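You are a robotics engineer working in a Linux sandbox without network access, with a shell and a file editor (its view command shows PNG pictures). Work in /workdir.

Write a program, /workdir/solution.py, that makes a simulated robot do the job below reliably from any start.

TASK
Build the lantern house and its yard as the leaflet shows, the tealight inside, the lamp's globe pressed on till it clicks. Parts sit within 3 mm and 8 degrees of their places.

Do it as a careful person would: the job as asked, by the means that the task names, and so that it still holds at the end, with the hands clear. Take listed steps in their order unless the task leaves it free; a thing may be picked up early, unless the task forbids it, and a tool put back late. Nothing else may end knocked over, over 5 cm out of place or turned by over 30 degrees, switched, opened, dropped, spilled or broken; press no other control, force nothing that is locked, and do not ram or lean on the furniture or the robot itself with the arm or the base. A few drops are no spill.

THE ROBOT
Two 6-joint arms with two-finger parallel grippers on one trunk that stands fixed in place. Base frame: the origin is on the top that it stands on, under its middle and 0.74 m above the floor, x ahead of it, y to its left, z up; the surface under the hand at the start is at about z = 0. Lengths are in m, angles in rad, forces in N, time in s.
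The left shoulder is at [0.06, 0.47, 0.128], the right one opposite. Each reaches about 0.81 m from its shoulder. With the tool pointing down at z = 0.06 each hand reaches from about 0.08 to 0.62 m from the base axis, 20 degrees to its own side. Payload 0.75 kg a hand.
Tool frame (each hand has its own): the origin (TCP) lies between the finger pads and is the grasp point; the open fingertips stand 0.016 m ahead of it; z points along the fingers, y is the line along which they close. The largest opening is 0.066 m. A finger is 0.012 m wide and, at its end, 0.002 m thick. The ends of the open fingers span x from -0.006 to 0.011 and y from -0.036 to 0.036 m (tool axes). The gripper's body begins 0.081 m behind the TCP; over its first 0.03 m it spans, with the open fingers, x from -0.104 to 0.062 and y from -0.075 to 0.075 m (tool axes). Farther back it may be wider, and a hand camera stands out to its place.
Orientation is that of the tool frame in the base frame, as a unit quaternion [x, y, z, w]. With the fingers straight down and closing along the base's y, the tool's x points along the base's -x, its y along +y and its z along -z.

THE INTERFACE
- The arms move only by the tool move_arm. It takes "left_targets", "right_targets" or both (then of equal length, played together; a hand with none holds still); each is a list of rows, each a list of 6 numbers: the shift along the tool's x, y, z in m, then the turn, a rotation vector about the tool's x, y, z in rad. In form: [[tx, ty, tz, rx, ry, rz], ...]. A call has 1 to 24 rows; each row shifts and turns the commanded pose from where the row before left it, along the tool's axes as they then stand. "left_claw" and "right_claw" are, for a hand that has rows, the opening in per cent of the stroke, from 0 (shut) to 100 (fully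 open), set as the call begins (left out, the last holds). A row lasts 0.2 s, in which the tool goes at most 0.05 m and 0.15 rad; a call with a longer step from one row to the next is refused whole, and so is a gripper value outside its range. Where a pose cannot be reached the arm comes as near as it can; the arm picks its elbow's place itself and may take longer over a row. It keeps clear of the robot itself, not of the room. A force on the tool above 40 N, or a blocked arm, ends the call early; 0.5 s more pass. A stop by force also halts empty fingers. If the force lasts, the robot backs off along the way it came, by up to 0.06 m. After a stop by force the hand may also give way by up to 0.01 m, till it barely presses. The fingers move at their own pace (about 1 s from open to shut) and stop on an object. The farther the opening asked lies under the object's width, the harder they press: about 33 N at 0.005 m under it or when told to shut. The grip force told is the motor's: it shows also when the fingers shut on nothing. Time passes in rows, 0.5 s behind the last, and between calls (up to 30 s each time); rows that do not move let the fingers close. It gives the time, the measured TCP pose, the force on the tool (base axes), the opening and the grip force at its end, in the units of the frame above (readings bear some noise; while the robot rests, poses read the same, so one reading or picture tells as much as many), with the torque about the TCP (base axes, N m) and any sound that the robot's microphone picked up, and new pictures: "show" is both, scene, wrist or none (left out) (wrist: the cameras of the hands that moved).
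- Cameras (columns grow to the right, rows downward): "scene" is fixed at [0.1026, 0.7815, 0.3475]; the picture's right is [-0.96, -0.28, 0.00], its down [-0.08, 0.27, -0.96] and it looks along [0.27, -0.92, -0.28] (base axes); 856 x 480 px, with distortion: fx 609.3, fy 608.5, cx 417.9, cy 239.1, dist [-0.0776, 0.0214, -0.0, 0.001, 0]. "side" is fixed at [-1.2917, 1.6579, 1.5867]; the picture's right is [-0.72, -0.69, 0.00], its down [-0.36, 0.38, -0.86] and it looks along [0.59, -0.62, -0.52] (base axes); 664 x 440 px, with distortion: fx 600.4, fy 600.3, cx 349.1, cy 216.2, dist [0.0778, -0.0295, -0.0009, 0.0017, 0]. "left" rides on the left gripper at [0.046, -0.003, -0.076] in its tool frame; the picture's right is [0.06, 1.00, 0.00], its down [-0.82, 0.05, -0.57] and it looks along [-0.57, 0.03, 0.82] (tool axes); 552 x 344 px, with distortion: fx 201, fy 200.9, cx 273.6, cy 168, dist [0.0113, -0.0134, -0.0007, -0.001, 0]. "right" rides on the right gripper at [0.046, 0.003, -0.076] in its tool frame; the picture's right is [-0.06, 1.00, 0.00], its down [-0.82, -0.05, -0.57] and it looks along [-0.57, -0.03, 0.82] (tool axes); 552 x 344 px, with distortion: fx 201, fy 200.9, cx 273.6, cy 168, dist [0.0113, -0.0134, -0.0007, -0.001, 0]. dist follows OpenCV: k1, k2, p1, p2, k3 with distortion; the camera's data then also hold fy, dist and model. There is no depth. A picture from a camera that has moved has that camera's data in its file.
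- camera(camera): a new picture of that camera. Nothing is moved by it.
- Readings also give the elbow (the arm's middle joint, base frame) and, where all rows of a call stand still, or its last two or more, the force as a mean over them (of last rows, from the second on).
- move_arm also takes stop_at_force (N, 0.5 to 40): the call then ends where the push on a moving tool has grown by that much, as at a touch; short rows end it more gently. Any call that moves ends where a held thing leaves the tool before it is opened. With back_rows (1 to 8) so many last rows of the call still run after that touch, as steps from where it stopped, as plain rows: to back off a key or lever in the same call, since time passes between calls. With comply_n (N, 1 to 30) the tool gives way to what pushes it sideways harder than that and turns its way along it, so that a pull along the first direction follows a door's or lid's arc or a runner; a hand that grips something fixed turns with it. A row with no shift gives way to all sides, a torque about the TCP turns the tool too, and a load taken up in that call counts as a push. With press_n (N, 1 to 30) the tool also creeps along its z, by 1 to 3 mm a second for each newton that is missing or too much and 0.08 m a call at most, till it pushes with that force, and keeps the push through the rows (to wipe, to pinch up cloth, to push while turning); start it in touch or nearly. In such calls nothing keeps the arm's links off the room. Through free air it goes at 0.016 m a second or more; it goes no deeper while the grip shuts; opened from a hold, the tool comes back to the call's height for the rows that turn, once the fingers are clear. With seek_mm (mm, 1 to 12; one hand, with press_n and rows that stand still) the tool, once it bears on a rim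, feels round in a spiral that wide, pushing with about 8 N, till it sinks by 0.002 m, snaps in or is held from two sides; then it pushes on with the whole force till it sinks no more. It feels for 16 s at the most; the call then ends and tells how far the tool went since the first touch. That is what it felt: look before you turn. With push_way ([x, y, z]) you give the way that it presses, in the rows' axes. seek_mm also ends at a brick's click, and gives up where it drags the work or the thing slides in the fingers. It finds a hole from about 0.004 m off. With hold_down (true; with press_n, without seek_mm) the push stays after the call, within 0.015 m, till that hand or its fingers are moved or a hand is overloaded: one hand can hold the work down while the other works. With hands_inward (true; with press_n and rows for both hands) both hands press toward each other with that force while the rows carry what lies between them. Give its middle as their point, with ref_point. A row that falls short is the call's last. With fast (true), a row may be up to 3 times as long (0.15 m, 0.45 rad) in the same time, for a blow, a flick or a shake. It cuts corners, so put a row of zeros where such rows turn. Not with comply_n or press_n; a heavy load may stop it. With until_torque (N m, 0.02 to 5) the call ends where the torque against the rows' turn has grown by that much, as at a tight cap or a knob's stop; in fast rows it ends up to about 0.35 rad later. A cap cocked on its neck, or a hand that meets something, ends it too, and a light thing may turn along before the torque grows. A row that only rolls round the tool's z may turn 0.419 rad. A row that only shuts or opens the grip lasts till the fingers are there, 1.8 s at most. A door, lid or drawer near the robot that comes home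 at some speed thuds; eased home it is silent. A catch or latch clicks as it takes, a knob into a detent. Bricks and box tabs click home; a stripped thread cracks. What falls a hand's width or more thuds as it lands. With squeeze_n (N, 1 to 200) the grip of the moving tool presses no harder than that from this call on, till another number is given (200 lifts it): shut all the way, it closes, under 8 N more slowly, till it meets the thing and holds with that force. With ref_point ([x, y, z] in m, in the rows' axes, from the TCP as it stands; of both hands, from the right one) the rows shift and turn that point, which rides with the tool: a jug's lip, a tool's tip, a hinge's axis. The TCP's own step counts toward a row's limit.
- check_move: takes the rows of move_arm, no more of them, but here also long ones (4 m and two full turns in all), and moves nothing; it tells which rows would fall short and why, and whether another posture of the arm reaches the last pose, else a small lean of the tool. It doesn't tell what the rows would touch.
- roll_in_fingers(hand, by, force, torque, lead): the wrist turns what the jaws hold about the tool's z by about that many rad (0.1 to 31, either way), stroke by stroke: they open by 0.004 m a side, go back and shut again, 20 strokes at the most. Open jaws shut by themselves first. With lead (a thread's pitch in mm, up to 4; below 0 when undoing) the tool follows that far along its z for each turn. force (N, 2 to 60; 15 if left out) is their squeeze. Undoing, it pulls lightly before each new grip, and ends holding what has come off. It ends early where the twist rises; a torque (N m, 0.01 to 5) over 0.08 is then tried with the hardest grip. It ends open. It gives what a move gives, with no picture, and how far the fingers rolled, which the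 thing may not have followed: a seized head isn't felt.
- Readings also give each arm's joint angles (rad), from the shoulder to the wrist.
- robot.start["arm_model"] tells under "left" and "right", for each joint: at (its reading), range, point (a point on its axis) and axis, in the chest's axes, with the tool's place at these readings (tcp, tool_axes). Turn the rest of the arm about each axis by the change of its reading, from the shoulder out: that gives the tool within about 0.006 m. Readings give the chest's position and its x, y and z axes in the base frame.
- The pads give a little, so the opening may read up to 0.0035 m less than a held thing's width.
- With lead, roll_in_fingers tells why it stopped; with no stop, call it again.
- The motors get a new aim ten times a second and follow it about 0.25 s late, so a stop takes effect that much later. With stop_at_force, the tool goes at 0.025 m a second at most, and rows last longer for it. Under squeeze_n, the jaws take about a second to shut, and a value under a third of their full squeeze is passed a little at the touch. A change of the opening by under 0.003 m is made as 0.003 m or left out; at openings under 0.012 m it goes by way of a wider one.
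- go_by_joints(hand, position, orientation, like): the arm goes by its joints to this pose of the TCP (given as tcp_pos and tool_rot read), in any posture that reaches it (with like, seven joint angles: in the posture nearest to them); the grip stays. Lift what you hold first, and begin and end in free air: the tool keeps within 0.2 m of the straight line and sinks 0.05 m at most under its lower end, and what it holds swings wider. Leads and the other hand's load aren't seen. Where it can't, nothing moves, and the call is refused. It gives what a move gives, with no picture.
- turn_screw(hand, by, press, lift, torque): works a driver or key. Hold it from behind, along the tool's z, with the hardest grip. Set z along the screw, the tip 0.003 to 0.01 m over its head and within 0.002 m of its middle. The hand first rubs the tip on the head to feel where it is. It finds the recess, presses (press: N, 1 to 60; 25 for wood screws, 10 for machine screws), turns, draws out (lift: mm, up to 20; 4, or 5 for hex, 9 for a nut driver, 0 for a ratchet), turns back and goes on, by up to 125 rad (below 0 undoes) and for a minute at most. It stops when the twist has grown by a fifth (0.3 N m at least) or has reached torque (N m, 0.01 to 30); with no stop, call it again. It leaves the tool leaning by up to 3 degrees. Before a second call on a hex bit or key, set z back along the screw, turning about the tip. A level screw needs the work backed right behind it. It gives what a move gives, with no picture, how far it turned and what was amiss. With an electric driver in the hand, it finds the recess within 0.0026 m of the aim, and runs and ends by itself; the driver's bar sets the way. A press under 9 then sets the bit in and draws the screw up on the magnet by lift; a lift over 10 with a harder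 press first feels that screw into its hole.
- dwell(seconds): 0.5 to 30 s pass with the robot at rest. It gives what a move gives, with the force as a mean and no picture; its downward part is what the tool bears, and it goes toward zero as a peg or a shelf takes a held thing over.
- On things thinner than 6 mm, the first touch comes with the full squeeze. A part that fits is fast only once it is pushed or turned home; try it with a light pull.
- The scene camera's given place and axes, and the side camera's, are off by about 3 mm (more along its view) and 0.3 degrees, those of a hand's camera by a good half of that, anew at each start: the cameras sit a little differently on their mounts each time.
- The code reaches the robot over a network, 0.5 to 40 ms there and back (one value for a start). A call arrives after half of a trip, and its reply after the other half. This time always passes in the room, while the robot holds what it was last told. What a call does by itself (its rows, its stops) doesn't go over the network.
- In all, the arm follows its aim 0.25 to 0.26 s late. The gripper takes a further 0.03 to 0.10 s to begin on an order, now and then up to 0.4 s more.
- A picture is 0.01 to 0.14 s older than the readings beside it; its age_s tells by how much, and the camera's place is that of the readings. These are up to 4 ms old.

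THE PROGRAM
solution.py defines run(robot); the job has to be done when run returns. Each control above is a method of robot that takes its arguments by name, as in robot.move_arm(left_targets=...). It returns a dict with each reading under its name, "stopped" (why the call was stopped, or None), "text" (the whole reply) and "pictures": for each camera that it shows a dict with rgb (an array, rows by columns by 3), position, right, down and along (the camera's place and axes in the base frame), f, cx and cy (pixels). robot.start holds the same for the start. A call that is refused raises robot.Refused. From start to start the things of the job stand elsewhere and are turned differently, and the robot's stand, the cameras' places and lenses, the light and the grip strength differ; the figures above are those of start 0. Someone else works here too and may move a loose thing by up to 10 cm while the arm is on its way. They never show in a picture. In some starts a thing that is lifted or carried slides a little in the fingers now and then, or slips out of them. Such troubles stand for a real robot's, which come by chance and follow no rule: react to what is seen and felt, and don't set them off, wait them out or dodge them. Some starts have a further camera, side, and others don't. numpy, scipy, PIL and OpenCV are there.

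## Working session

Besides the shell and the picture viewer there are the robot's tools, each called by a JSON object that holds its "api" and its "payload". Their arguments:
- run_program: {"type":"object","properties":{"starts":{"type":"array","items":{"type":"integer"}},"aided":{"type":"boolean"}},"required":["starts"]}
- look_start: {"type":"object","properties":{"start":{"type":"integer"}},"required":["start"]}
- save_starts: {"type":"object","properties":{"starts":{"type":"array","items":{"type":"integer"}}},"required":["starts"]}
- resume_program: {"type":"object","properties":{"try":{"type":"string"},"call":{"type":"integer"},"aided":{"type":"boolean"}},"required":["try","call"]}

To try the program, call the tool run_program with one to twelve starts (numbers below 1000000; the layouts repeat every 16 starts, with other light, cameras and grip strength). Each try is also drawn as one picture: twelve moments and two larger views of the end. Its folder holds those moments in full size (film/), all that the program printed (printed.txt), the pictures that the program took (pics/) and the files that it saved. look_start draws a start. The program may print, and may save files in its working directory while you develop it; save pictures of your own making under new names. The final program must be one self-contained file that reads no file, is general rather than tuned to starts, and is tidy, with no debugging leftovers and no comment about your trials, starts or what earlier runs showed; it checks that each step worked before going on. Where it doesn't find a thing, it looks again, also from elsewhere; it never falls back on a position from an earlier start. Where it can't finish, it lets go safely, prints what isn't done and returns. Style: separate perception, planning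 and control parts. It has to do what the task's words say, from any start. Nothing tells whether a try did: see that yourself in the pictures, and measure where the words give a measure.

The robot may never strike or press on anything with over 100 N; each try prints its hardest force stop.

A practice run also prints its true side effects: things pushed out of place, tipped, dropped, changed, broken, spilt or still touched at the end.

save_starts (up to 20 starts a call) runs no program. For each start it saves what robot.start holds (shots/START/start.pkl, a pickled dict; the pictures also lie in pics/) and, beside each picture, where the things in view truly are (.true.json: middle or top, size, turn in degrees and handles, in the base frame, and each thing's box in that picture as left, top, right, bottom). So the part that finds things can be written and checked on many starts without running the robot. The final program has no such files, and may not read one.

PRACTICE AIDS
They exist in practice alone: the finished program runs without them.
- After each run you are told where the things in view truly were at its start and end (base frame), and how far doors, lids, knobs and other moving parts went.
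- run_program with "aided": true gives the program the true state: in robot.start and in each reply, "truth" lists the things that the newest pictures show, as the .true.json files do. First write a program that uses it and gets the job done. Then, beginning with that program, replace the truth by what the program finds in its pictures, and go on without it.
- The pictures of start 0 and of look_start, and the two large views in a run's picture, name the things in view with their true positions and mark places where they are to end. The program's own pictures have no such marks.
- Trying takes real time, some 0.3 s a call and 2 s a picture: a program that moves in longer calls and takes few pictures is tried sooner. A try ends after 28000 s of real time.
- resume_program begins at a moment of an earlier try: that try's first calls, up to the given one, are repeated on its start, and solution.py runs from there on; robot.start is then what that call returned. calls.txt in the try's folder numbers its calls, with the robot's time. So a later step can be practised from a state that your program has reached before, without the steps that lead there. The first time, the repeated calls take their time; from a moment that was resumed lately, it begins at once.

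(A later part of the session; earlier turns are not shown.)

```bash
cd /workdir; cat dev/p8_grips.py dev/p9_control.py
```

```text
from p7_planning import *
#--
# =====================================================================================
# Planning: grips, and the way of a part from hand to hand to its place
# =====================================================================================

PINCH = np.array([3.5, 0.0, 11.5])
HOVER, HANDOVER_COST = 12.0, 5.0


class Grips:
    """The ways to hold a kind of part: the tool's poses in its frame, the widths there, and what each costs.

    A spot is a point between the fingertips, the line along which they close, the width and a cost.
    `rise` is how far the part goes down into its place, `caught` from how far above that its place guides
    it, `shorts` at which heights it may be let go, `lean` by how many degrees it is tipped to get one edge
    in first, and `spare` the least room left beside each open finger. With `deeper`, the fingers had best
    reach so much farther past the spot.
    """

    def __init__(self, kind, spots, rise, caught, shorts=(0,), lean=0, spare=4.5, step=7.5, deeper=0.0):
        self.kind, self.rise, self.caught, self.shorts, self.lean, self.spare = kind, rise, caught, shorts, lean, spare
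        rolls = np.array([turn(Y, a) @ turn(Z, flip) @ pose(-PINCH) for a in np.arange(0, 360, step) for flip in (0, 180)])
        tools, widths, costs = [], [], []
        for (point, closing, width, cost), depth in product(spots, {0.0, deeper}):
            ahead = -Z if abs(closing[2]) < 0.9 else Y
            around = pose(point, np.c_[np.cross(closing, ahead), closing, ahead]) @ rolls @ shift(z=depth)
            x, y, z = placed_points(np.linalg.inv(around), kind.points).transpose(2, 0, 1)
            share = (FINGERTIP - z) / 62.4
            beside = (share > 0) & (x > -1.5 - 22.3 * share) & (x < 8.6 + 12.9 * share)
            fits = ~(beside & (np.abs(y) > width / 2 + 6.17 * share + 0.4)).any(1) & (z.min(1) > -62)
            for variant in kind.turns:
                tools.append(variant @ around[fits])
                widths.append(np.full(fits.sum(), width))
                costs.append(cost + 1.5 * (deeper - depth) + np.maximum(0, -10 - z.min(1))[fits] / 80)
        self.tools, self.widths, self.costs = map(np.concatenate, (tools, widths, costs))

    def opening(self, width):
        return np.minimum(width + 2 * self.spare, FULL_OPENING)

    def holds(self, part):
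        """Whether a part is so far into its place that this guides it."""
        off = part.offset()
        return abs(off[2]) < self.caught and np.hypot(*off[:2]) < 4.5 and np.linalg.norm(off[3:]) < np.radians(20)

    def halfway(self, part):
        """Whether a part is well on its way into its place, but not yet guided by it."""
        off = part.offset()
        return self.caught <= off[2] < self.rise - 14 and np.hypot(*off[:2]) < 10

    def entry(self, goal, short, tip=0):
        """The part's poses on its way down to where it is let go. It may tip one way (1) or the other (-1)."""
        path, height = [goal @ shift(z=self.rise + 2.5)], self.rise - 4.0
        if self.lean and tip:
            side = tip * goal[:3, 0]
            edge = goal[:3, 3] + side * self.kind.box[1, 0]
            tipped = pose(edge) @ turn(np.cross(Z, side), self.lean) @ pose(-edge) @ goal
            path = [pose(out * side + (self.rise + up) * Z) @ tipped for out, up in ((-1.2, 2.5), (-1.2, -3.3), (1, -3.3))]
            path.append(pose(0.6 * side + (self.rise - 5.5) * Z) @ goal)
            height = self.rise - 11.0
        last = short or -1.0
        steps = np.linspace(max(height, last), last, 1 + int(max(0, np.ceil((height - last) / 8))))
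        return path + [goal @ shift(z=z) for z in steps]


def face_spots(thickness, *places):
    return [((x, 0, z), Y, thickness, cost) for x, z, cost in places]


def edge_spots(z, width, cost=4):
    """Across a flat part that lies on its face."""
    return [((0, 3, z), X, width, cost)]


def wall_grips(kind):
    half = kind.box[1, 0]
    spots = face_spots(5, (0, 52, 0), (0, 56, 0.3), (8, 52, 0.3), (14, 54, 0.8), (half - 11, 32, 2), (half - 11, 12, 2), (0, 12, 2))
    spots += edge_spots(32, 2 * half) if 2 * half < FULL_OPENING else [((0, 3, 32), Z, WALL_HEIGHT, 6)]
    return Grips(kind, spots, WALL_HEIGHT, 46, (0, 8, 16, 28), lean=7)


GRIPS = {grips.kind: grips for grips in (
    wall_grips(DOOR_WALL), wall_grips(BACK_WALL), wall_grips(SHORT_WALL),
    Grips(TABBED_FIR, face_spots(4, (0, 39, 0), (0, 28, 0), (8, 49, 0.8), (7, 68, 1.5), (0, 8, 3)) + edge_spots(17, 52), SLOT_DEPTH + 1, 7),
    Grips(POINTED_FIR, face_spots(4, (9, 56, 0.3), (10, 36, 0.3), (0, 62, 0.2), (13, 12, 1.5)) + edge_spots(6, 52), 74, 32, (0, 8, 16, 23)),
    Grips(FENCE, face_spots(4, (0, 30.5, 0), (10.5, 30.5, 1), (0, 7, 3), (17, 15, 3)) + edge_spots(25, 48), SLOT_DEPTH, 6),
    Grips(LAMP, [((0, 0, z), Y, 8.2, cost) for z, cost in ((38, 0), (60, 0.5))] + [((0, 0, 15), Y, 15, 1)], SLOT_DEPTH, 6, spare=6, step=15),
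    Grips(TEALIGHT, [((0, 0, z), Y, 37, cost) for z, cost in ((12, 0), (14, 2), (16, 4))], 4.8, 3.6, (0, 2), step=3.75),
    Grips(GLOBE, [((0, 0, 0), Y, 21, 0)], 8.3, 5.5, (3,), spare=5, step=15, deeper=2.3),
    Grips(CHIMNEY, [((0, 0, 13), Y, 16, 0)], 12.8, 8, spare=5, step=15),
    Grips(ROOF, [((x, 0, 45.7), Y, 13, abs(x) / 8) for x in (0, -10, 10)], 7, 3.5),
)}


def raised(poses, height):
    return shift(z=height) @ poses


def descent(tool):
    """The way down that keeps a thing between the open fingers."""
    return unit(tool[2, 1] * tool[:3, 1] - Z)


def distinct(tools, costs, count):
    """The cheapest of these tool poses that are not much alike."""
    chosen, costs = [], costs.copy()
    while len(chosen) < count and np.isfinite(costs.min()):
        chosen.append(costs.argmin())
        apart = np.linalg.norm((tools - tools[chosen[-1]])[:, :3] * (1, 1, 1, 0.04), axis=(1, 2))
        costs[apart < 0.6] = np.inf
    return chosen


class Transfers:
    """Rates grips by how well the arms can take a part up with them, pass it on and set it in."""

    def __init__(self, world, planner):
        self.world, self.planner, self.settings = world, planner, {}

    def rate(self, side, part, tools, openings, rise, slack=0):
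        """What it costs to have the tool at these poses, and above them by the rise; slack allows close shaves."""
        costs = np.full(len(tools), np.inf)
        hand, room = self.world.hands[side], self.planner.room([part])
        for opening in np.unique(openings):
            mover = Mover(hand, room, opening)
            index = np.flatnonzero((openings == opening) & (tools[:, 2, 2] < 0.3))
            _, first, same = np.unique(tools[index].round(2).reshape(-1, 16) + 0.0, axis=0, return_index=True, return_inverse=True)
            low = tools[index[first]]
            q, above = hand.solve(low), hand.solve(raised(low, rise))
            ease = np.where(np.abs(q - above).max(1) < 0.9, np.minimum(mover.ease(q), mover.ease(above)), -1)
            cost = np.full(len(low), np.inf)
            for chunk in chunks(np.flatnonzero(ease > -0.06 * slack), 300):
                gap = mover.clearance(q[chunk])
                cost[chunk] = np.where(gap > -slack, 0.25 / (ease[chunk] + 0.08) + 3 / np.maximum(gap, 0.5), np.inf)
            costs[index] = (cost + 0.7 * (1 + low[:, 2, 2]))[same.ravel()]
        return costs

    def taking(self, side, part):
        """The cost of taking the part up with each grip."""
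        grips = GRIPS[part.kind]
        tools = part.place @ grips.tools
        slant = np.abs(tools[:, 2, 1])
        costs, level = np.full(len(tools), np.inf), slant < 0.35
        costs[level] = self.rate(side, part, raised(tools[level], 1.0), grips.opening(grips.widths[level]), 35)
        return costs + grips.costs + 3 * slant

    def widest_opening(self, side, part, tool, width):
        """The widest opening that the room around a resting part leaves the fingers."""
        openings = GRIPS[part.kind].opening(width + np.array([14, 9, 5, 0]))
        q = self.world.hands[side].solve(raised(tool, 1.0))[None]
        gaps = [self.planner.mover(side, opening, [part]).clearance(q)[0] for opening in openings]
        return openings[np.minimum(gaps, 5).argmax()]

    def setting(self, side, part, goals, tools, widths, slack=0):
        """The cost of setting the part in with each grip: for each height of letting go and each of these poses."""
        grips = GRIPS[part.kind]
        tools = (goals[:, None] @ tools).reshape(-1, 4, 4)
        openings = np.tile(grips.opening(widths), len(goals))
        costs = [self.rate(side, part, raised(tools, short), openings, grips.rise + HOVER - short, slack) + short / 16
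                 for short in grips.shorts]
        return np.reshape(costs, (len(costs), len(goals), -1))

    def entry(self, part, goal, short):
        """The way down into its place that suits the arm which holds a part."""
        mover = Mover(part.hand, self.planner.room([part]), part.hand.opening)

        def merit(path):
            q = part.hand.solve(np.array(path[:4]) @ inverse(part.in_hand))
            return min(mover.ease(q).min() + 0.06, 0.03 * mover.clearance(q).min())

        tipped = max((GRIPS[part.kind].entry(goal, short, tip) for tip in (1, -1)), key=merit)
        return tipped if merit(tipped) > 0 else GRIPS[part.kind].entry(goal, short)

    def resting(self, part, count=6000):
        """The tool's pose at which a held part rests on a free place, upright if the grip allows."""
        rng, kind, room = self.planner.rng, part.kind, self.planner.room()
        sides = np.r_[np.repeat(UPRIGHTS[:1], 6, 0), UPRIGHTS] if not kind.flat else UPRIGHTS
        poses = np.tile(EYE, (count, 1, 1))
        poses[:, :3, :3] = about(2, rng.uniform(0, 2 * np.pi, count)) @ sides[rng.integers(len(sides), size=count)]
        poses[:, :2, 3] = rng.uniform((-210, -180), (-120, 180), (count, 2))
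        poses[:, 2, 3] = MAT_TOP - placed_points(poses, kind.rim)[..., 2].min(1)
        foot = placed_points(poses, kind.rim) * (1, 1, 0)
        free = (room.heights_at(foot).min(1) > MAT_TOP - 1) & (room.clearance(foot + (MAT_TOP + 19) * Z) >= 18)
        tools = poses[free] @ inverse(part.in_hand)
        costs = self.rate(part.hand.side, part, tools, np.full(len(tools), GRIPS[kind].opening(part.width + 4)), 30)
        costs += (poses[free] @ pose(kind.middle))[:, 2, 3] / 10 - 3 * poses[free, 2, 2] * (not kind.flat)
        if not np.isfinite(costs).any():
            raise Trouble(f"no place to put the {part.name} down")
        return tools[costs.argmin()]

    def worth(self, side, part):
        """The least cost of setting the part in with each of its grips."""
        grips = GRIPS[part.kind]
        if (side, part) not in self.settings:
            self.settings[side, part] = self.setting(side, part, part.goal @ part.kind.turns, grips.tools, grips.widths).min((0, 1))
        return self.settings[side, part]

    def first_grip(self, part):
        """The hand and the grip with which to take a part up, or None."""
        grips, self.settings = GRIPS[part.kind], {}
        taking = {side: self.taking(side, part) for side in SIDES}
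        direct = {side: taking[side] + self.worth(side, part) for side in SIDES}
        options = [(costs.min(), side, costs.argmin()) for side, costs in direct.items()]
        for hops in (1, 2):
            for side in SIDES:
                for i in distinct(grips.tools, taking[side], 8):
                    if taking[side][i] + hops * HANDOVER_COST + 3 < min(options)[0]:
                        way = self.next_grip(side, part, grips.tools[i], grips.widths[i], hops)
                        options += [(taking[side][i] + way[0], side, i)] if way else []
        cost, side, index = min(options)
        note('plan', part.name, side, cost, 'direct', direct[side][index], apply(grips.tools[index], PINCH), grips.tools[index][:3, 2])  #dbg
        return (side, index) if np.isfinite(cost) else None

    def next_grip(self, giver, part, tool, width, hops):
        """The cost, the other hand's grip and the two arms' postures for passing a part on, or None."""
        grips, taker = GRIPS[part.kind], opposite(giver)
        worth = self.worth(taker, part)
        if hops == 2:
            ends = self.worth(giver, part) + grips.costs
            worth = np.full(len(ends), np.inf)
            for k in distinct(grips.tools, ends, 4):
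                worth = np.minimum(worth, ends[k] + HANDOVER_COST + self.crowding(grips, grips.tools[k], grips.widths[k]))
        costs = worth + grips.costs + HANDOVER_COST + self.crowding(grips, tool, width, np.isfinite(worth))
        options = []
        for j in distinct(grips.tools, costs, 8):
            if not options or costs[j] + 1 < min(options)[0]:
                ease, postures = self.meetings(giver, inverse(tool) @ grips.tools[j])
                options += [(costs[j] + ease[0], j, postures)] if len(ease) else []
        return min(options, default=None)

    @staticmethod
    def crowding(grips, tool, width, among=True):
        """The cost of having the other hand at each grip beside this one; endless where they would touch."""
        others = inverse(tool) @ grips.tools
        costs = np.full(len(others), np.inf)
        own_balls, own_fingers = hand_balls(width), cKDTree(finger_points(width))
        for other_width in np.unique(grips.widths):
            index = np.flatnonzero(among & (others[:, 2, 2] < 0.4) & (grips.widths == other_width))
            balls = hand_balls(grips.opening(other_width))
            balls = with_radius(placed_points(others[index], balls[:, :3]), balls[:, 3])
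            big = own_balls[:, 3] > 20
            index = index[np.minimum(gap_between(balls[:, big], own_balls), gap_between(balls, own_balls[big])) > 12]
            if len(index):
                fingers = np.concatenate([finger_points(other_width), finger_points(grips.opening(other_width)) - 8 * Z])
                gap = own_fingers.query(placed_points(others[index], fingers[fingers[:, 2] > -16]), distance_upper_bound=20)[0].min(1)
                costs[index] = np.where(gap > 5, 10 / np.clip(gap, 5, 20) + 0.5 * others[index, 2, 2], np.inf)
        return costs

    def showing(self, part, way):
        """The postures of the holding arm and the other one at which its camera sees a part from this way, or None."""
        mount = self.world.hands[opposite(part.hand.side)].calibration.mount
        aside = Rotation.align_vectors([-way], [(0, -0.42, 1)])[0].as_matrix()
        cameras = [part.in_hand @ turn(way, roll) @ pose(135 * way, aside) for roll in range(0, 360, 45)]
        options = [self.meetings(part.hand.side, camera @ inverse(mount), 3000) for camera in cameras]
        return min(((costs[0], pairs[0]) for costs, pairs in options if len(costs)), key=lambda o: o[0], default=(0, None))[1]

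    def meetings(self, giver, relative, count=10000):
        """The costs and pairs of postures, best first, at which the taker's tool has this pose in the giver's."""
        rng = self.planner.rng
        movers = [self.planner.mover(side, alone=True) for side in (giver, opposite(giver))]
        tools = np.tile(EYE, (count, 1, 1))
        tools[:, :3, :3] = Rotation.from_quat(rng.normal(size=(count, 4))).as_matrix()
        tools[:, :3, 3] = rng.uniform((-220, -130, 100), (-110, 130, 240), (count, 3))
        qs = np.array([movers[0].hand.solve(tools), movers[1].hand.solve(tools @ relative)])
        ease = np.minimum(*(mover.ease(q) for mover, q in zip(movers, qs)))
        ease = np.minimum(ease, movers[0].ease(movers[0].hand.solve(tools @ shift(z=-50))))
        ease = np.minimum(ease, movers[1].ease(movers[1].hand.solve(tools @ relative @ shift(z=-70))))
        qs, cost = qs[:, ease > 0.05], (0.3 / (np.abs(ease) + 0.08) + tools[:, 2, 3] / 200)[ease > 0.05]
        best = np.argsort(cost)[:120]
        if not len(best):
            return [], []
        qs, cost = qs[:, best], cost[best]
        (_, hand, links), (_, other_hand, other_links) = (mover.bodies(q) for mover, q in zip(movers, qs))
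        gap = np.minimum(gap_between(links, np.concatenate([other_hand, other_links], 1)), gap_between(hand, other_links))
        clear = (gap > 25) & (np.minimum(*(mover.clearance(q) for mover, q in zip(movers, qs))) >= 26)
        return cost[clear], qs[:, clear].transpose(1, 0, 2)
from p8_grips import *
#--
# =====================================================================================
# Control: moving an arm with soft, sticking joints
# =====================================================================================

CLAW_PERCENT, CLAW_OPENING = (0, 10, 25, 50, 75, 100), (0, 5.9, 16.1, 33, 49.1, 66)
LAG = np.array([[-3, -28, -8, -4, -8, -4], [2, 14, 6, 4, 4, 4]]) / 1000
STIFFNESS = np.array([200.0, 205.0, 340.0, 45.0, 110.0, 20.0])
RUN_UP = np.array([6, 7, 7, 8, 8, 8]) / 1000


class Arm:
    """Drives one arm. Each joint stops short of its aim by a lag that depends on the way it last turned.

    `meant` is the posture that the arm was last sent to, and `aim` the one commanded for that.
    `bias` is the shift that makes up for what is left of the error at the present place.
    """

    def __init__(self, robot, world, planner, side):
        self.robot, self.world, self.planner, self.side = robot, world, planner, side
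        self.hand, self.reply, self.clicks = world.hands[side], robot.start, 0
        self.restart()

    def restart(self):
        self.commanded, self.aim, self.meant = self.hand.reading, self.hand.q, self.hand.q
        self.sense, self.bias = np.full(6, 0.5), np.zeros(3)

    def send(self, aims, opening=None, **options):
        """Leads the aim through these postures, a row each."""
        for chunk in chunks(aims, 24):
            targets = [self.commanded, *self.hand.chain.forward(np.array(chunk))]
            rows = [(to_vector(inverse(a) @ b) / (1000, 1000, 1000, 1, 1, 1)).tolist() for a, b in zip(targets, targets[1:])]
            claw = {} if opening is None else {self.side + "_claw": float(np.interp(opening, CLAW_OPENING, CLAW_PERCENT))}
            try:
                self.reply = self.robot.move_arm(**{self.side + "_targets": rows}, **claw, **options)
            except self.robot.Refused as refusal:
                self.aim, self.meant = self.hand.chain.solve(self.commanded), self.hand.q
                raise Trouble(f"the {self.side} arm refused a move: {refusal}") from None
            self.commanded, self.aim = targets[-1], chunk[-1]
            self.world.read(self.reply)
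            self.clicks += any(sound in str(self.reply.get("heard")) for sound in ("snap", "click"))
            note(*extra(self.reply))  #dbg
            if self.reply["stopped"] or "as far as the arm can" in self.reply["text"]:
                self.restart()
                raise Trouble(f"the {self.side} arm was stopped: {self.reply['stopped']}")
            for part in self.world.parts:
                if part.hand and not part.hand.holds(part):
                    raise Trouble(f"the {part.name} slipped out of the fingers")

    def rows(self, corners, step):
        """Postures through the corners, evenly spaced but slower at both ends."""
        corners = np.array(corners)
        fine = np.concatenate([np.linspace(a, b, 30, endpoint=False) for a, b in zip(corners, corners[1:])] + [corners[-1:]])
        tools = self.hand.chain.forward(fine)
        moves = np.linalg.inv(tools[:-1]) @ tools[1:]
        lengths = np.maximum(np.linalg.norm(moves[:, :3, 3], axis=1) / step,
                             Rotation.from_matrix(moves[:, :3, :3]).magnitude() / min(0.135, step / 150))
        run = np.r_[0, np.cumsum(lengths + 1e-9)]
        shares = [1.0] if run[-1] < 0.3 else [0.5, *[1.0] * max(0, int(np.ceil(run[-1] - 1.2))), 0.5, 0.2]
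        marks = np.cumsum(shares) / np.sum(shares) * run[-1]
        return np.array([np.interp(marks, run, joint) for joint in fine.T]).T

    def lead(self):
        """By how much the aim has to lead the joints."""
        lag = LAG.copy()
        lag[0, 1] = 0.006 - 0.0038 * self.hand.chain.loads(self.meant)[1]
        return lag[0] + self.sense * (lag[1] - lag[0])

    def aims(self, postures, step):
        """The aims that lead the joints through postures in straight lines."""
        corners = [self.aim]
        for goal in postures:
            start, self.meant = self.meant, goal
            self.sense = np.clip(self.sense + (goal - start) / 0.004, 0, 1)
            corners += [start + 0.1 * (goal - start) + self.lead(), goal + self.lead()]
        self.aim = corners[-1]
        return self.rows(corners, step)

    def follow(self, postures, step=38.0, **options):
        self.send(self.aims(postures, step), **options)

    def go(self, posture, opening=None):
        """Takes a clear route to a posture, if there is one."""
        widest = max(self.hand.opening, opening or 0)
        route = self.planner.mover(self.side, widest).route(self.hand.q, posture, self.planner.rng)
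        if route is not None:
            self.bias = np.zeros(3)
            self.follow(route, opening=opening)
        return route is not None

    def line(self, tool, step=20.0, **options):
        """Moves the tool in a straight line."""
        here = self.hand.calibration.tool(self.meant) @ self.hand.correction()
        move = to_vector(inverse(here) @ pose(self.bias) @ tool)
        count = 1 + int(np.linalg.norm(move * (1, 1, 1, 200, 200, 200)) / 25)
        self.follow(self.hand.solve(np.array([here @ from_vector(move * k / count) for k in range(1, count + 1)])), step, **options)

    def miss(self, tool, point=PINCH):
        """How far a point that rides with the tool is from where this pose has it."""
        return apply(self.hand.tool, point) - apply(tool, point)

    def approach(self, tool, tolerance, point=PINCH, way=-Z, rounds=6):
        """Comes to a pose along one way, over and over, till it gets there within the tolerance.

        Every joint takes a run-up, always from the same side, so that its lag repeats.
        """
        start, goal = self.hand.solve(np.array([pose(-8 * way) @ tool, tool]))
        run_up = np.copysign(np.maximum(np.abs(goal - start), RUN_UP), goal - start)
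        if way[2] < -0.7:
            run_up[1] = max(goal[1] - start[1], 0.016)
        for count in range(rounds):
            goal = self.hand.solve(pose(self.bias) @ tool)
            back = self.aims([goal - run_up], 20)
            self.send(np.concatenate([back, back[-1:], self.aims([goal], 12)]))
            miss = self.miss(tool, point)
            note("miss", miss)  #dbg
            along = miss @ way
            if np.hypot(np.linalg.norm(miss - along * way), 0.4 * along) < tolerance * (1 + 0.15 * count):
                break
            self.bias = np.clip(self.bias - (0.7 if count else 1.0) * miss, -8, 8)

    def wiggle(self, tool, shifts):
        """Shakes the tool about a pose."""
        tools = np.array([pose(self.bias + offset) @ tool for offset in (*shifts, 0)])
        self.send(np.concatenate([self.aims([q], 4) for q in self.hand.solve(tools)]))

    def push(self, force):
        """Leads the aim on by as much as makes the tool push with this force, where it is blocked."""
        tool, points, axes = self.hand.calibration.links(self.meant)
        torques = np.cross(apply(tool, PINCH) - points, force) / 1000
        self.send(self.rows([self.aim, self.meant + self.lead() + np.sum(torques * axes, 1) / STIFFNESS], 8))

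    def grip(self, opening):
        self.send([self.aim] * 3, opening)

    def look(self):
        self.send([self.aim], show="wrist")
        view = self.world.view(self.side, self.reply["pictures"][self.side])
        keep(view, self.world, self.side)  #dbg
        return view
```

```bash
cd /workdir; cat dev/p10_scout.py
```

```text
from p9_control import *
#--
# =====================================================================================
# Control: the two arms together, and looking about with their cameras
# =====================================================================================

PARKED = {"left": np.array([-0.55, 0, 1.25, 0, 1.6, 0]), "right": np.array([0.55, 0, 1.25, 0, 1.6, 0])}
OVERVIEWS = (("left", (-60, 250, 30), (-1, 0, 1.5), 170), ("left", (-20, 80, 30), (-1, 1, 1), 170),
             ("left", (-230, 60, 10), Z, 270), ("left", (-240, -30, 10), (0, 0.7, 1), 240),
             ("right", (-60, -250, 30), (-1, 0, 1.5), 170), ("right", (-20, -40, 30), (-1, -1, 1), 170),
             ("right", (-260, -110, 10), Z, 270), ("right", (-200, -330, 10), Z, 270))
INSPECTIONS = (("left", (-10, 50, 70), (-1, 1, 0.9), 200), ("right", (0, -50, 70), (-1, -1, 0.9), 200))
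# How far a resting part may have slid, spun, risen and tilted since it was measured
NUDGED, SEATED, LEANING = (1.5, 3, 0.4, 2), (0.5, 1, 2, 1.2), (0.7, 2, 0.4, 2)


def from_way(way):
    """A viewpoint's cost, for seeing a thing from one direction."""
    return lambda ways, distances: distances / 200 + np.linalg.norm(ways - unit(way), axis=1)


def askance(way):
    """A viewpoint's cost, for seeing a thing from another direction than this, and not too low."""
    return lambda ways, distances: distances / 150 + 2 * np.abs(ways @ way - 0.4) + np.abs(ways[:, 2] - 0.6)


class Crew:
    """The two arms, which keep out of each other's way."""

    def __init__(self, robot, world, planner):
        self.world, self.planner = world, planner
        self.arms = {side: Arm(robot, world, planner, side) for side in SIDES}

    def _parked(self, side):
        return np.abs(self.arms[side].meant - PARKED[side]).max() < 0.05 or self.arms[side].go(PARKED[side])

    def park(self, side):
        """Takes an arm out of the way; the other one goes first if it has to."""
        if not (self._parked(side) or self._parked(opposite(side)) and self._parked(side)):
            raise Trouble(f"no clear way back for the {side} arm")

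    def go(self, side, posture, opening=None):
        """Sends an arm to a posture, with the other one out of the way."""
        self.park(opposite(side))
        if not (self.arms[side].go(posture, opening) or self._parked(side) and self.arms[side].go(posture, opening)):
            raise Trouble(f"no clear way for the {side} arm")

    def observe(self, side, targets, cost, nearest=110.0, beside=()):
        """A view of some points from a good place, or None. The other arm may yet take the postures given."""
        mover, other = self.planner.mover(side), self.planner.mover(opposite(side))
        mover.other = np.concatenate([mover.other, *(balls for q in beside for balls in other.bodies(q)[1:])])
        for posture in islice(self.planner.viewpoints(mover, targets, cost, nearest), 4):
            if self.arms[side].go(posture):
                return self.arms[side].look()
        return None

    def heard_click(self):
        return any(arm.clicks for arm in self.arms.values())

    def side_of(self, point):
        """The hand that is best placed to look at a point: a free one, else the nearer."""
        busy = [part.hand.side for part in self.world.parts if part.hand]
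        return opposite(busy[0]) if busy else SIDES[int(point[1] < self.world.trunk[1, 3])]


class Scout:
    """Finds parts and measures them."""

    def __init__(self, world, planner, crew):
        self.world, self.planner, self.crew = world, planner, crew

    def find(self, views, part, guess=None):
        """Looks for a part in these views and tells whether it is there."""
        fit = find_part(views, part, self.planner.room([part]), self.planner.rng, guess)
        note('find', part.name, fit and (fit.merit, fit.match, fit.count, apply(fit.pose, part.kind.middle), fit.pose[:3, 2]))  #dbg
        if fit:
            part.place = fit.pose
        return bool(fit)

    def overview(self, side, target, way, nearest):
        self.crew.park(opposite(side))
        return self.crew.observe(side, target, from_way(way), nearest)

    def survey(self):
        """Looks over the whole table, which calibrates the arms, and finds the loose parts, the biggest first."""
        views = [view for view in (self.overview(*entry) for entry in OVERVIEWS) if view]
        for part in sorted((part for part in self.world.parts if part.place is None), key=lambda part: -part.kind.radius):
            fits = []
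            for view in views:
                view.others.update({p.name: (p.kind.shape, p.place) for p in self.world.parts if p.place is not None})
                if view.eye[0] < -100 and not any(fit.match > 0.75 and fit.merit > 2 for fit in fits):
                    fits += filter(None, [find_part([view], part, self.planner.room([part]), self.planner.rng)])
            if fits:
                part.place = max(fits, key=lambda fit: fit.merit).pose
            elif part.kind is ROOF:
                self.locate(part)
                part.measured = False
            note('survey', part.name, [(round(f.merit, 2), round(f.match, 2), apply(f.pose, part.kind.middle).round()) for f in fits])  #dbg

    def confirm(self, part):
        """Measures a part in two close views, and tells whether it is about where it is thought to be."""
        views = self.close_views(part)
        part.measured = bool(views) and self.find(views, part, part.place)
        return part.measured

    def search(self, part, looks=14):
        """Looks for a lost part, first about where it was last seen, then where it has not looked yet."""
        spots = np.mgrid[tuple(slice(low, high, 25) for low, high in SEARCH_AREA.T)].reshape(2, -1).T
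        spots = np.c_[spots, self.planner.room().heights_at(spots) + 8]
        chance = np.where(spots[:, 0] < -100, 0.06, 0.03) * (spots[:, 2] < 100)
        if part.last_seen is not None:
            chance *= 1 + 25 * np.exp(-np.sum((spots - part.last_seen)[:, :2] ** 2, axis=1) / 150 ** 2)
        nearness = np.exp(-np.sum((spots[:, None, :2] - spots[:, :2]) ** 2, axis=2) / 70 ** 2)
        for _ in range(looks):
            best = (nearness @ chance * (spots[:, 2] < 40)).argmax()
            way = Z + 0.3 * self.planner.rng.normal(size=3) * (1, 1, 0)
            view = self.overview(self.crew.side_of(spots[best]), spots[best] + 10 * Z, way, 220)
            chance *= 1 - 0.6 * nearness[best]
            if view:
                chance[view.shows(spots, 380)] *= 0.15
                if self.find([view], part) and self.confirm(part):
                    return True
                part.place = None
        return False

    def close_views(self, part):
        side, nearest = self.crew.side_of(part.middle), 105 + part.kind.radius
        self.crew.park(opposite(side))
        first = self.crew.observe(side, part.middle, from_way(Z), nearest)
        way = unit(first.eye - part.middle) if first else Z
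        return list(filter(None, [first, self.crew.observe(side, part.middle, askance(way), nearest)]))

    def locate(self, part):
        """Makes sure that a resting part's pose is known well enough to plan a grip."""
        if part.measured or part.place is not None and self.confirm(part):
            return
        believed = part.place
        part.lose()
        if not self.search(part):
            part.place = believed
            raise Trouble(f"the {part.name} was not found")

    def refit(self, part, views, spread, sure=LEAST_MATCH):
        """Measures a resting part anew, and tells whether the views allow that it is there."""
        fit = fit_resting(views, part, part.place, self.planner.room([part]), spread, True)
        if fit.expected >= 20 and fit.match >= sure:
            part.place = fit.pose
        return fit.expected < 20 or fit.match >= LEAST_MATCH

    def check(self, part, views, spread, sure=LEAST_MATCH):
        """As refit; views that speak against a place call for a closer look, unless that has borne it out."""
        if not self.refit(part, views, spread, sure):
            if part.doubted_at is None or np.linalg.norm(part.middle - part.doubted_at) > 4:
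                part.doubted_at, part.measured = part.middle, False
                raise Trouble(f"the {part.name} does not seem to be where it was")

    def refit_held(self, part, views):
        """Measures how a part sits in the fingers, between which it may have slid and swung."""
        tool = inverse(part.in_hand)
        axes = adjoint(pose(rotation=tool[:3, :3]))
        fits = []
        for spread in (spread_of((3, 0.8, 3), (2, 6, 2)), spread_of((6, 1.2, 6), (3, 18, 3))):
            if not fits or fits[0].match < 0.65:
                fits.append(fit_part(views, part, part.pose, axes @ spread @ axes.T, apply(tool, PINCH), True))
        fit = max(fits, key=Fit.support)
        if fit.match < LEAST_MATCH:
            raise Trouble(f"the {part.name} was not seen in the fingers")
        part.in_hand = inverse(part.hand.tool) @ fit.pose

    def refit_hole(self, part, view):
        """Measures which way the hole of the globe in the fingers points, and tells whether the view shows it."""
        place = fit_part([view], part, part.pose, spread_of(3, 0.1), search=True).pose
        place, shown = turned_to_hole([view], part, place)
        fit = fit_part([view], part, place, spread_of(1, 6))
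        note('hole', shown, fit.match, angle_between(fit.pose[:3, 2], part.pose[:3, 2]))  #dbg
        if shown and fit.match > LEAST_MATCH:
            part.in_hand = inverse(part.hand.tool) @ pose(part.pose[:3, 3], fit.pose[:3, :3])
        return shown and fit.match > LEAST_MATCH

    def inspect(self):
        """Looks over what has been built; a part that is not seen in its place has to be located anew."""
        views = list(filter(None, (self.overview(*entry) for entry in INSPECTIONS)))
        for part in self.world.parts:
            if part.placed and part.kind is not TEALIGHT and views:
                part.measured &= self.refit(part, views, SEATED, np.inf)
```

```bash
cd /workdir; cat dev/p11_job.py
```

```text
from p10_scout import *
#--
# =====================================================================================
# Control: the job
# =====================================================================================

ALLOWED_HEIGHT = 2.0
WIGGLE = np.array([(0.5, 1, 0), (-0.5, -1, 0), (-1, 0.5, 0), (1, -0.5, 0)])
DITHER = ((0, 0), (0, 0), (0.3, 0.3), (-0.3, -0.3), (-0.5, 0.5), (0.5, -0.5))
PECKS = ((0, 0), (2.5, 0), (-2.5, 0), (0, 2.5), (0, -2.5), (5, 0), (-5, 0))


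class Handler:
    """The single acts with a part: taking it up, passing it on, setting it in and pressing it home."""

    def __init__(self, world, planner, crew, scout):
        self.world, self.planner, self.crew, self.scout = world, planner, crew, scout
        self.arms, self.transfers = crew.arms, Transfers(world, planner)

    def arms_for(self, part):
        """The arm that holds a part, and the other one."""
        return self.arms[part.hand.side], self.arms[opposite(part.hand.side)]

    def withdraw(self, side, way=-Z, least=20):
        arm = self.arms[side]
        arm.line(self.planner.mover(side).backed_off(arm.hand.tool, way, least))

    def close_on(self, arm, part, width):
        """Shuts a hand on a part and checks that it got the right width of it."""
        before = arm.hand.opening
        arm.grip(0)
        note('closed', part.name, arm.hand.opening, width)  #dbg
        if abs(arm.hand.opening + 0.8 - width) > 1.5 + 0.03 * width:
            arm.grip(before)
            raise Trouble(f"the fingers missed the {part.name}")
        part.in_hand, part.hand, part.width = inverse(arm.hand.tool) @ part.pose, arm.hand, width

    def take(self, part):
        plan = self.transfers.first_grip(part)
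        if plan is None:
            part.measured = False
            raise Trouble(f"no grip on the {part.name} is in reach")
        (side, index), grips = plan, GRIPS[part.kind]
        arm, grip, width = self.arms[side], grips.tools[index], grips.widths[index]
        way = descent(part.place @ grip)
        hover = self.planner.mover(side, FULL_OPENING).backed_off(part.place @ grip, way, 35)
        self.crew.go(side, arm.hand.solve(hover), FULL_OPENING)
        before = part.place
        self.scout.check(part, [arm.look()], NUDGED)
        tool = part.kind.nearest(part.place, before) @ grip
        arm.grip(self.transfers.widest_opening(side, part, tool, width))
        part.measured = False
        arm.approach(pose(-14 * way) @ tool, 1.5, way=way)
        arm.approach(tool, 0.8, way=way)
        self.close_on(arm, part, width)
        self.withdraw(side, least=25)

    def hand_over(self, part, plan):
        (_, index, postures), grips = plan, GRIPS[part.kind]
        (giver, taker), grip, width = self.arms_for(part), grips.tools[index], grips.widths[index]
        self.crew.go(giver.side, postures[0][0])
        mover = self.planner.mover(taker.side, FULL_OPENING)
        behind = (taker.hand.solve(part.pose @ grip @ shift(z=-back)) for back in range(70, 30, -10))
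        if not taker.go(next((q for q in behind if mover.ease(q) > 0), postures[0][1]), grips.opening(width + 6)):
            raise Trouble(f"no clear way for the {taker.side} hand to take over the {part.name}")
        before, given = part.pose, part.width
        self.scout.refit_held(part, [giver.look(), taker.look()])
        tool = part.kind.nearest(part.pose, before) @ grip
        try:
            taker.approach(tool @ shift(z=-25), 1.5, way=tool[:3, 2])
            taker.approach(tool, 1.0, way=tool[:3, 2])
            self.close_on(taker, part, width)
            giver.grip(grips.opening(given + 4))
        finally:
            free = self.arms_for(part)[1]
            free.line(free.hand.tool @ shift(z=-50))

    def find_hole(self, part):
        """Shows the globe in the fingers to the other hand's camera, to see which way its hole points."""
        (arm, helper), tool = self.arms_for(part), inverse(part.in_hand)
        for way in (-Z, tool[:3, 2], tool[:3, 0], -tool[:3, 0]):
            postures = self.transfers.showing(part, way)
            if postures is not None:
                self.crew.go(arm.side, postures[0])
                if helper.go(postures[1]) and self.scout.refit_hole(part, helper.look()):
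                    return
        self.put_down(part)
        raise Trouble(f"the hole of the {part.name} was not seen")

    def setting(self, part, goals=None):
        """The pose and the height of letting go that suit the present grip best, or None."""
        goals = part.goal @ part.kind.turns if goals is None else goals
        costs = self.transfers.setting(part.hand.side, part, goals, inverse(part.in_hand)[None], np.array([part.width]), 1)
        short, variant, _ = np.unravel_index(costs.argmin(), costs.shape)
        return (goals[variant], GRIPS[part.kind].shorts[short]) if np.isfinite(costs.min()) else None

    def bring(self, part):
        """Gets a part into a hand that can set it in, and tells how."""
        if not part.hand:
            self.take(part)
        for _ in range(3):
            if part.kind is GLOBE:
                self.find_hole(part)
            setting = self.setting(part)
            if setting:
                return setting
            plans = (self.transfers.next_grip(part.hand.side, part, inverse(part.in_hand), part.width, hops) for hops in (1, 2))
            plan = next(filter(None, plans), None)
            if plan is None:
                break
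            self.hand_over(part, plan)
        self.put_down(part)
        raise Trouble(f"the {part.name} cannot be set in with this grip")

    def watch(self, part, postures):
        """Brings the free hand's camera to where it sees what the holding hand's cannot."""
        tool = part.hand.tool
        own = unit(apply(tool, part.hand.calibration.mount[:3, 3]) - part.middle)

        def cost(ways, distances):
            facing = np.abs(ways @ tool[:3, 1])
            slant = 1.5 * (1 - facing) if part.kind.flat else np.abs(ways @ own) + np.abs(facing - 0.5)
            return distances / 150 + slant + np.abs(ways[:, 2] - 0.5)

        view = self.crew.observe(opposite(part.hand.side), [apply(part.pose, part.kind.foot + 3 * Z), part.middle], cost,
                                 100 + 0.5 * part.kind.radius, postures)
        if view is None:
            raise Trouble(f"no view of the {part.name}")
        return view

    def wiggle(self, part, place):
        """Shakes a part that stands on the rim of its place, and tells whether it went in."""
        arm, tool = self.arms_for(part)[0], place @ inverse(part.in_hand)
        for size in (0.7, 1.3):
            arm.wiggle(tool, size * WIGGLE @ place[:3, :3].T)
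            note('wiggled', part.beyond(place))  #dbg
            if part.beyond(place)[2] < 3:
                return True
        return False

    def peck(self, part, place):
        """Lifts a part that is stuck halfway a little and sets it down here and there; tells whether it went on."""
        arm, level = self.arms_for(part)[0], place @ shift(z=part.beyond(place)[2])
        for x, y in PECKS:
            for height in (3.5, -6):
                arm.line(level @ shift(x, y, height) @ inverse(part.in_hand), 10)
                note('peck', x, y, height, part.beyond(level))  #dbg
            if part.beyond(level)[2] < -3:
                return True
        return False

    def lower(self, part, path):
        """Leads a held part down a path into its place, as far as it goes with a light push."""
        arm, grips = self.arms_for(part)[0], GRIPS[part.kind]
        for place in path:
            arm.line(place @ inverse(part.in_hand), 10)
            lag = part.beyond(place)
            note('lower', place[2, 3], lag)  #dbg
            if lag[2] >= 3:
                if not (self.peck if grips.halfway(part) else self.wiggle)(part, place):
                    return
            elif grips.halfway(part):
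                arm.bias[:2] -= 0.5 * lag[:2]

    def set_in(self, part):
        goal, short = self.bring(part)
        (arm, helper), grips = self.arms_for(part), GRIPS[part.kind]
        hover = raised(goal, grips.rise + HOVER) @ inverse(part.in_hand)
        self.crew.go(arm.side, arm.hand.solve(self.planner.mover(arm.side).backed_off(hover, -Z, 0)))
        arm.line(hover)
        views = [arm.look(), self.watch(part, [arm.hand.solve(raised(goal, short) @ inverse(part.in_hand))])]
        self.scout.refit_held(part, views)
        if part.kind is GLOBE:
            arm.clicks = helper.clicks = 0
        for dither in DITHER[:3 if part.kind is GLOBE else None]:
            if part.seat:
                self.scout.check(part.seat, views, LEANING, 0.7)
            goal = part.kind.nearest(part.goal, part.pose) @ shift(*dither)
            if grips.halfway(part):
                path = [place for place in grips.entry(goal, short) if place[2, 3] < part.pose[2, 3] - 3]
            else:
                goal, short = self.setting(part, goal[None]) or (None, None)
                if goal is None:
                    raise Trouble(f"the {part.name} has slid too far in the fingers")
                first, *path = self.transfers.entry(part, goal, short)
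                arm.approach(first @ inverse(part.in_hand), 0.4, apply(part.in_hand, part.kind.foot), rounds=8)
            self.lower(part, path)
            views = [arm.look(), helper.look()]
            self.scout.refit_held(part, views)
            note('set', part.name, short, vec(part.offset()))  #dbg
            if grips.holds(part):
                break
            if not grips.halfway(part):
                arm.line(raised(goal, grips.rise + HOVER) @ inverse(part.in_hand))
                views = [arm.look(), helper.look()]
                self.scout.refit_held(part, views)
        else:
            raise Trouble(f"the {part.name} did not go in")
        part.place, part.hand, part.placed, part.doubted_at = goal, None, True, None
        arm.grip(grips.opening(part.width))
        self.withdraw(arm.side, descent(arm.hand.tool), 25 + short)
        self.scout.check(part, [arm.look(), helper.look()], SEATED)
        part.measured = True
        note('RESULT', part.name, part.error())  #dbg

    def press(self, part):
        """Presses a part down with the fingertips: lightly, or harder and harder till the globe clicks."""
        opening, forces = (7.0, (6, 10, 14, 18, 22, 26)) if part.kind is GLOBE else (0.0, (4, 7))
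        tips = np.array([turn(Z, a) @ turn(Y, 180 + b) @ shift(-PINCH[0], 0, -FINGERTIP)
                         for a in range(0, 360, 15) for b in (0, -15, 15, -30, 30)])

        def top():
            return pose(apply(part.place, (0, 0, 9.9 if part.kind is GLOBE else part.kind.top)))

        rated = {side: self.transfers.rate(side, part, top() @ tips, np.full(len(tips), opening), 20) + 30 * (1 + tips[:, 2, 2])
                 for side in SIDES}
        side = min(SIDES, key=lambda side: rated[side].min())
        if not np.isfinite(rated[side].min()):
            raise Trouble(f"the {part.name} cannot be pressed down")
        arm, tip = self.arms[side], tips[rated[side].argmin()]
        self.crew.go(side, arm.hand.solve(raised(top() @ tip, 20)), opening)
        self.scout.check(part, [arm.look()], SEATED)
        arm.approach(raised(top() @ tip, 3), 0.6)
        arm.line(raised(top() @ tip, -1.5))
        for force in forces:
            if not (part.kind is GLOBE and self.crew.heard_click()):
                arm.push(-force * Z)
                note('press', force, arm.miss(top() @ tip))  #dbg
        self.withdraw(side)
        self.scout.check(part, self.scout.close_views(part), SEATED)
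        note('RESULT', part.name, part.error())  #dbg

    def put_down(self, part):
        """Lets go of a held part just over a free place."""
        arm = self.arms_for(part)[0]
        tool = self.transfers.resting(part)
        self.crew.go(arm.side, arm.hand.solve(raised(tool, 30)))
        arm.approach(raised(tool, 1), 1.5)
        part.lose(part.pose)
        arm.grip(GRIPS[part.kind].opening(part.width + 4))
        self.withdraw(arm.side, descent(arm.hand.tool), 25)

    def recover(self):
        """Takes note of what has left the fingers, and gets the hands clear."""
        for part in self.world.parts:
            if part.hand and not part.hand.holds(part):
                below = (place for place in (part.place, part.goal) if np.linalg.norm((place - part.pose)[:2, 3]) < 12)
                part.lose(next(below, None))
        for side in SIDES:
            if self.planner.mover(side, alone=True).clearance(self.arms[side].hand.q[None])[0] < 12:
                self.withdraw(side)


class Builder:
    """Goes through the leaflet, and goes back to what has not worked out."""

    def __init__(self, robot):
        self.world = World(robot.start)
        for side in SIDES:
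            self.world.view(side, robot.start["pictures"][side])
        self.planner = Planner(self.world)
        self.crew = Crew(robot, self.world, self.planner)
        self.scout = Scout(self.world, self.planner, self.crew)
        self.handler = Handler(self.world, self.planner, self.crew, self.scout)

    def persist(self, tries, step, *arguments):
        """Tries a step till it works, and tells whether it did."""
        for count in range(tries):
            try:
                if count:
                    self.handler.recover()
                step(*arguments)
                return True
            except (Trouble, ArithmeticError, LookupError, ValueError) as trouble:
                print(f"Setback: {trouble}.")
                note('TROUBLE', trouble, '' if isinstance(trouble, Trouble) else __import__('traceback').format_exc()); checkpoint(self, 'trouble')  #dbg
        return False

    def done(self, part):
        """Whether a part is known to be in its place and all the way down."""
        if not (part.placed and part.measured):
            return False
        return self.crew.heard_click() if part.kind is GLOBE else part.error()[1] < ALLOWED_HEIGHT

    def install(self, part):
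        for other in (*part.after, part):
            if not (other.hand or other.measured):
                self.scout.locate(other)
                other.placed = GRIPS[other.kind].holds(other)
            if not (other is part or other.placed):
                raise Trouble(f"the {other.name} has left its place")
        if not part.placed:
            self.handler.set_in(part)
        for _ in range(2):
            if not self.done(part):
                self.handler.press(part)
        if not self.done(part):
            part.placed = False
            raise Trouble(f"the {part.name} is not all the way down")

    def work_through(self, parts):
        """Puts in what is missing; tells whether the hands are free to go on."""
        for part in parts:
            checkpoint(self, part.name) if not self.done(part) else None  #dbg
            if not self.done(part) and all(map(self.done, part.after)) and not self.persist(5, self.install, part):
                self.persist(2, self.handler.recover)
                if part.hand and not self.persist(3, self.handler.put_down, part):
                    return False
        return True

    def build(self):
        """Builds the kit, and returns the names of the parts that are not in their places."""
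        self.persist(3, self.scout.survey)
        for _ in range(3):
            if not self.work_through(self.world.parts):
                break
            self.persist(2, self.scout.inspect)
            if all(map(self.done, self.world.parts)):
                break
        for side in SIDES:
            self.persist(2, self.crew.park, side)
        return [part.name for part in self.world.parts if not self.done(part)]


def run(robot):
    robot = Logged(robot)  #dbg
    missing = Builder(robot).build()
    print("Not done: " + ", ".join(missing) + "." if missing else "The lantern house and its yard are built.")
```

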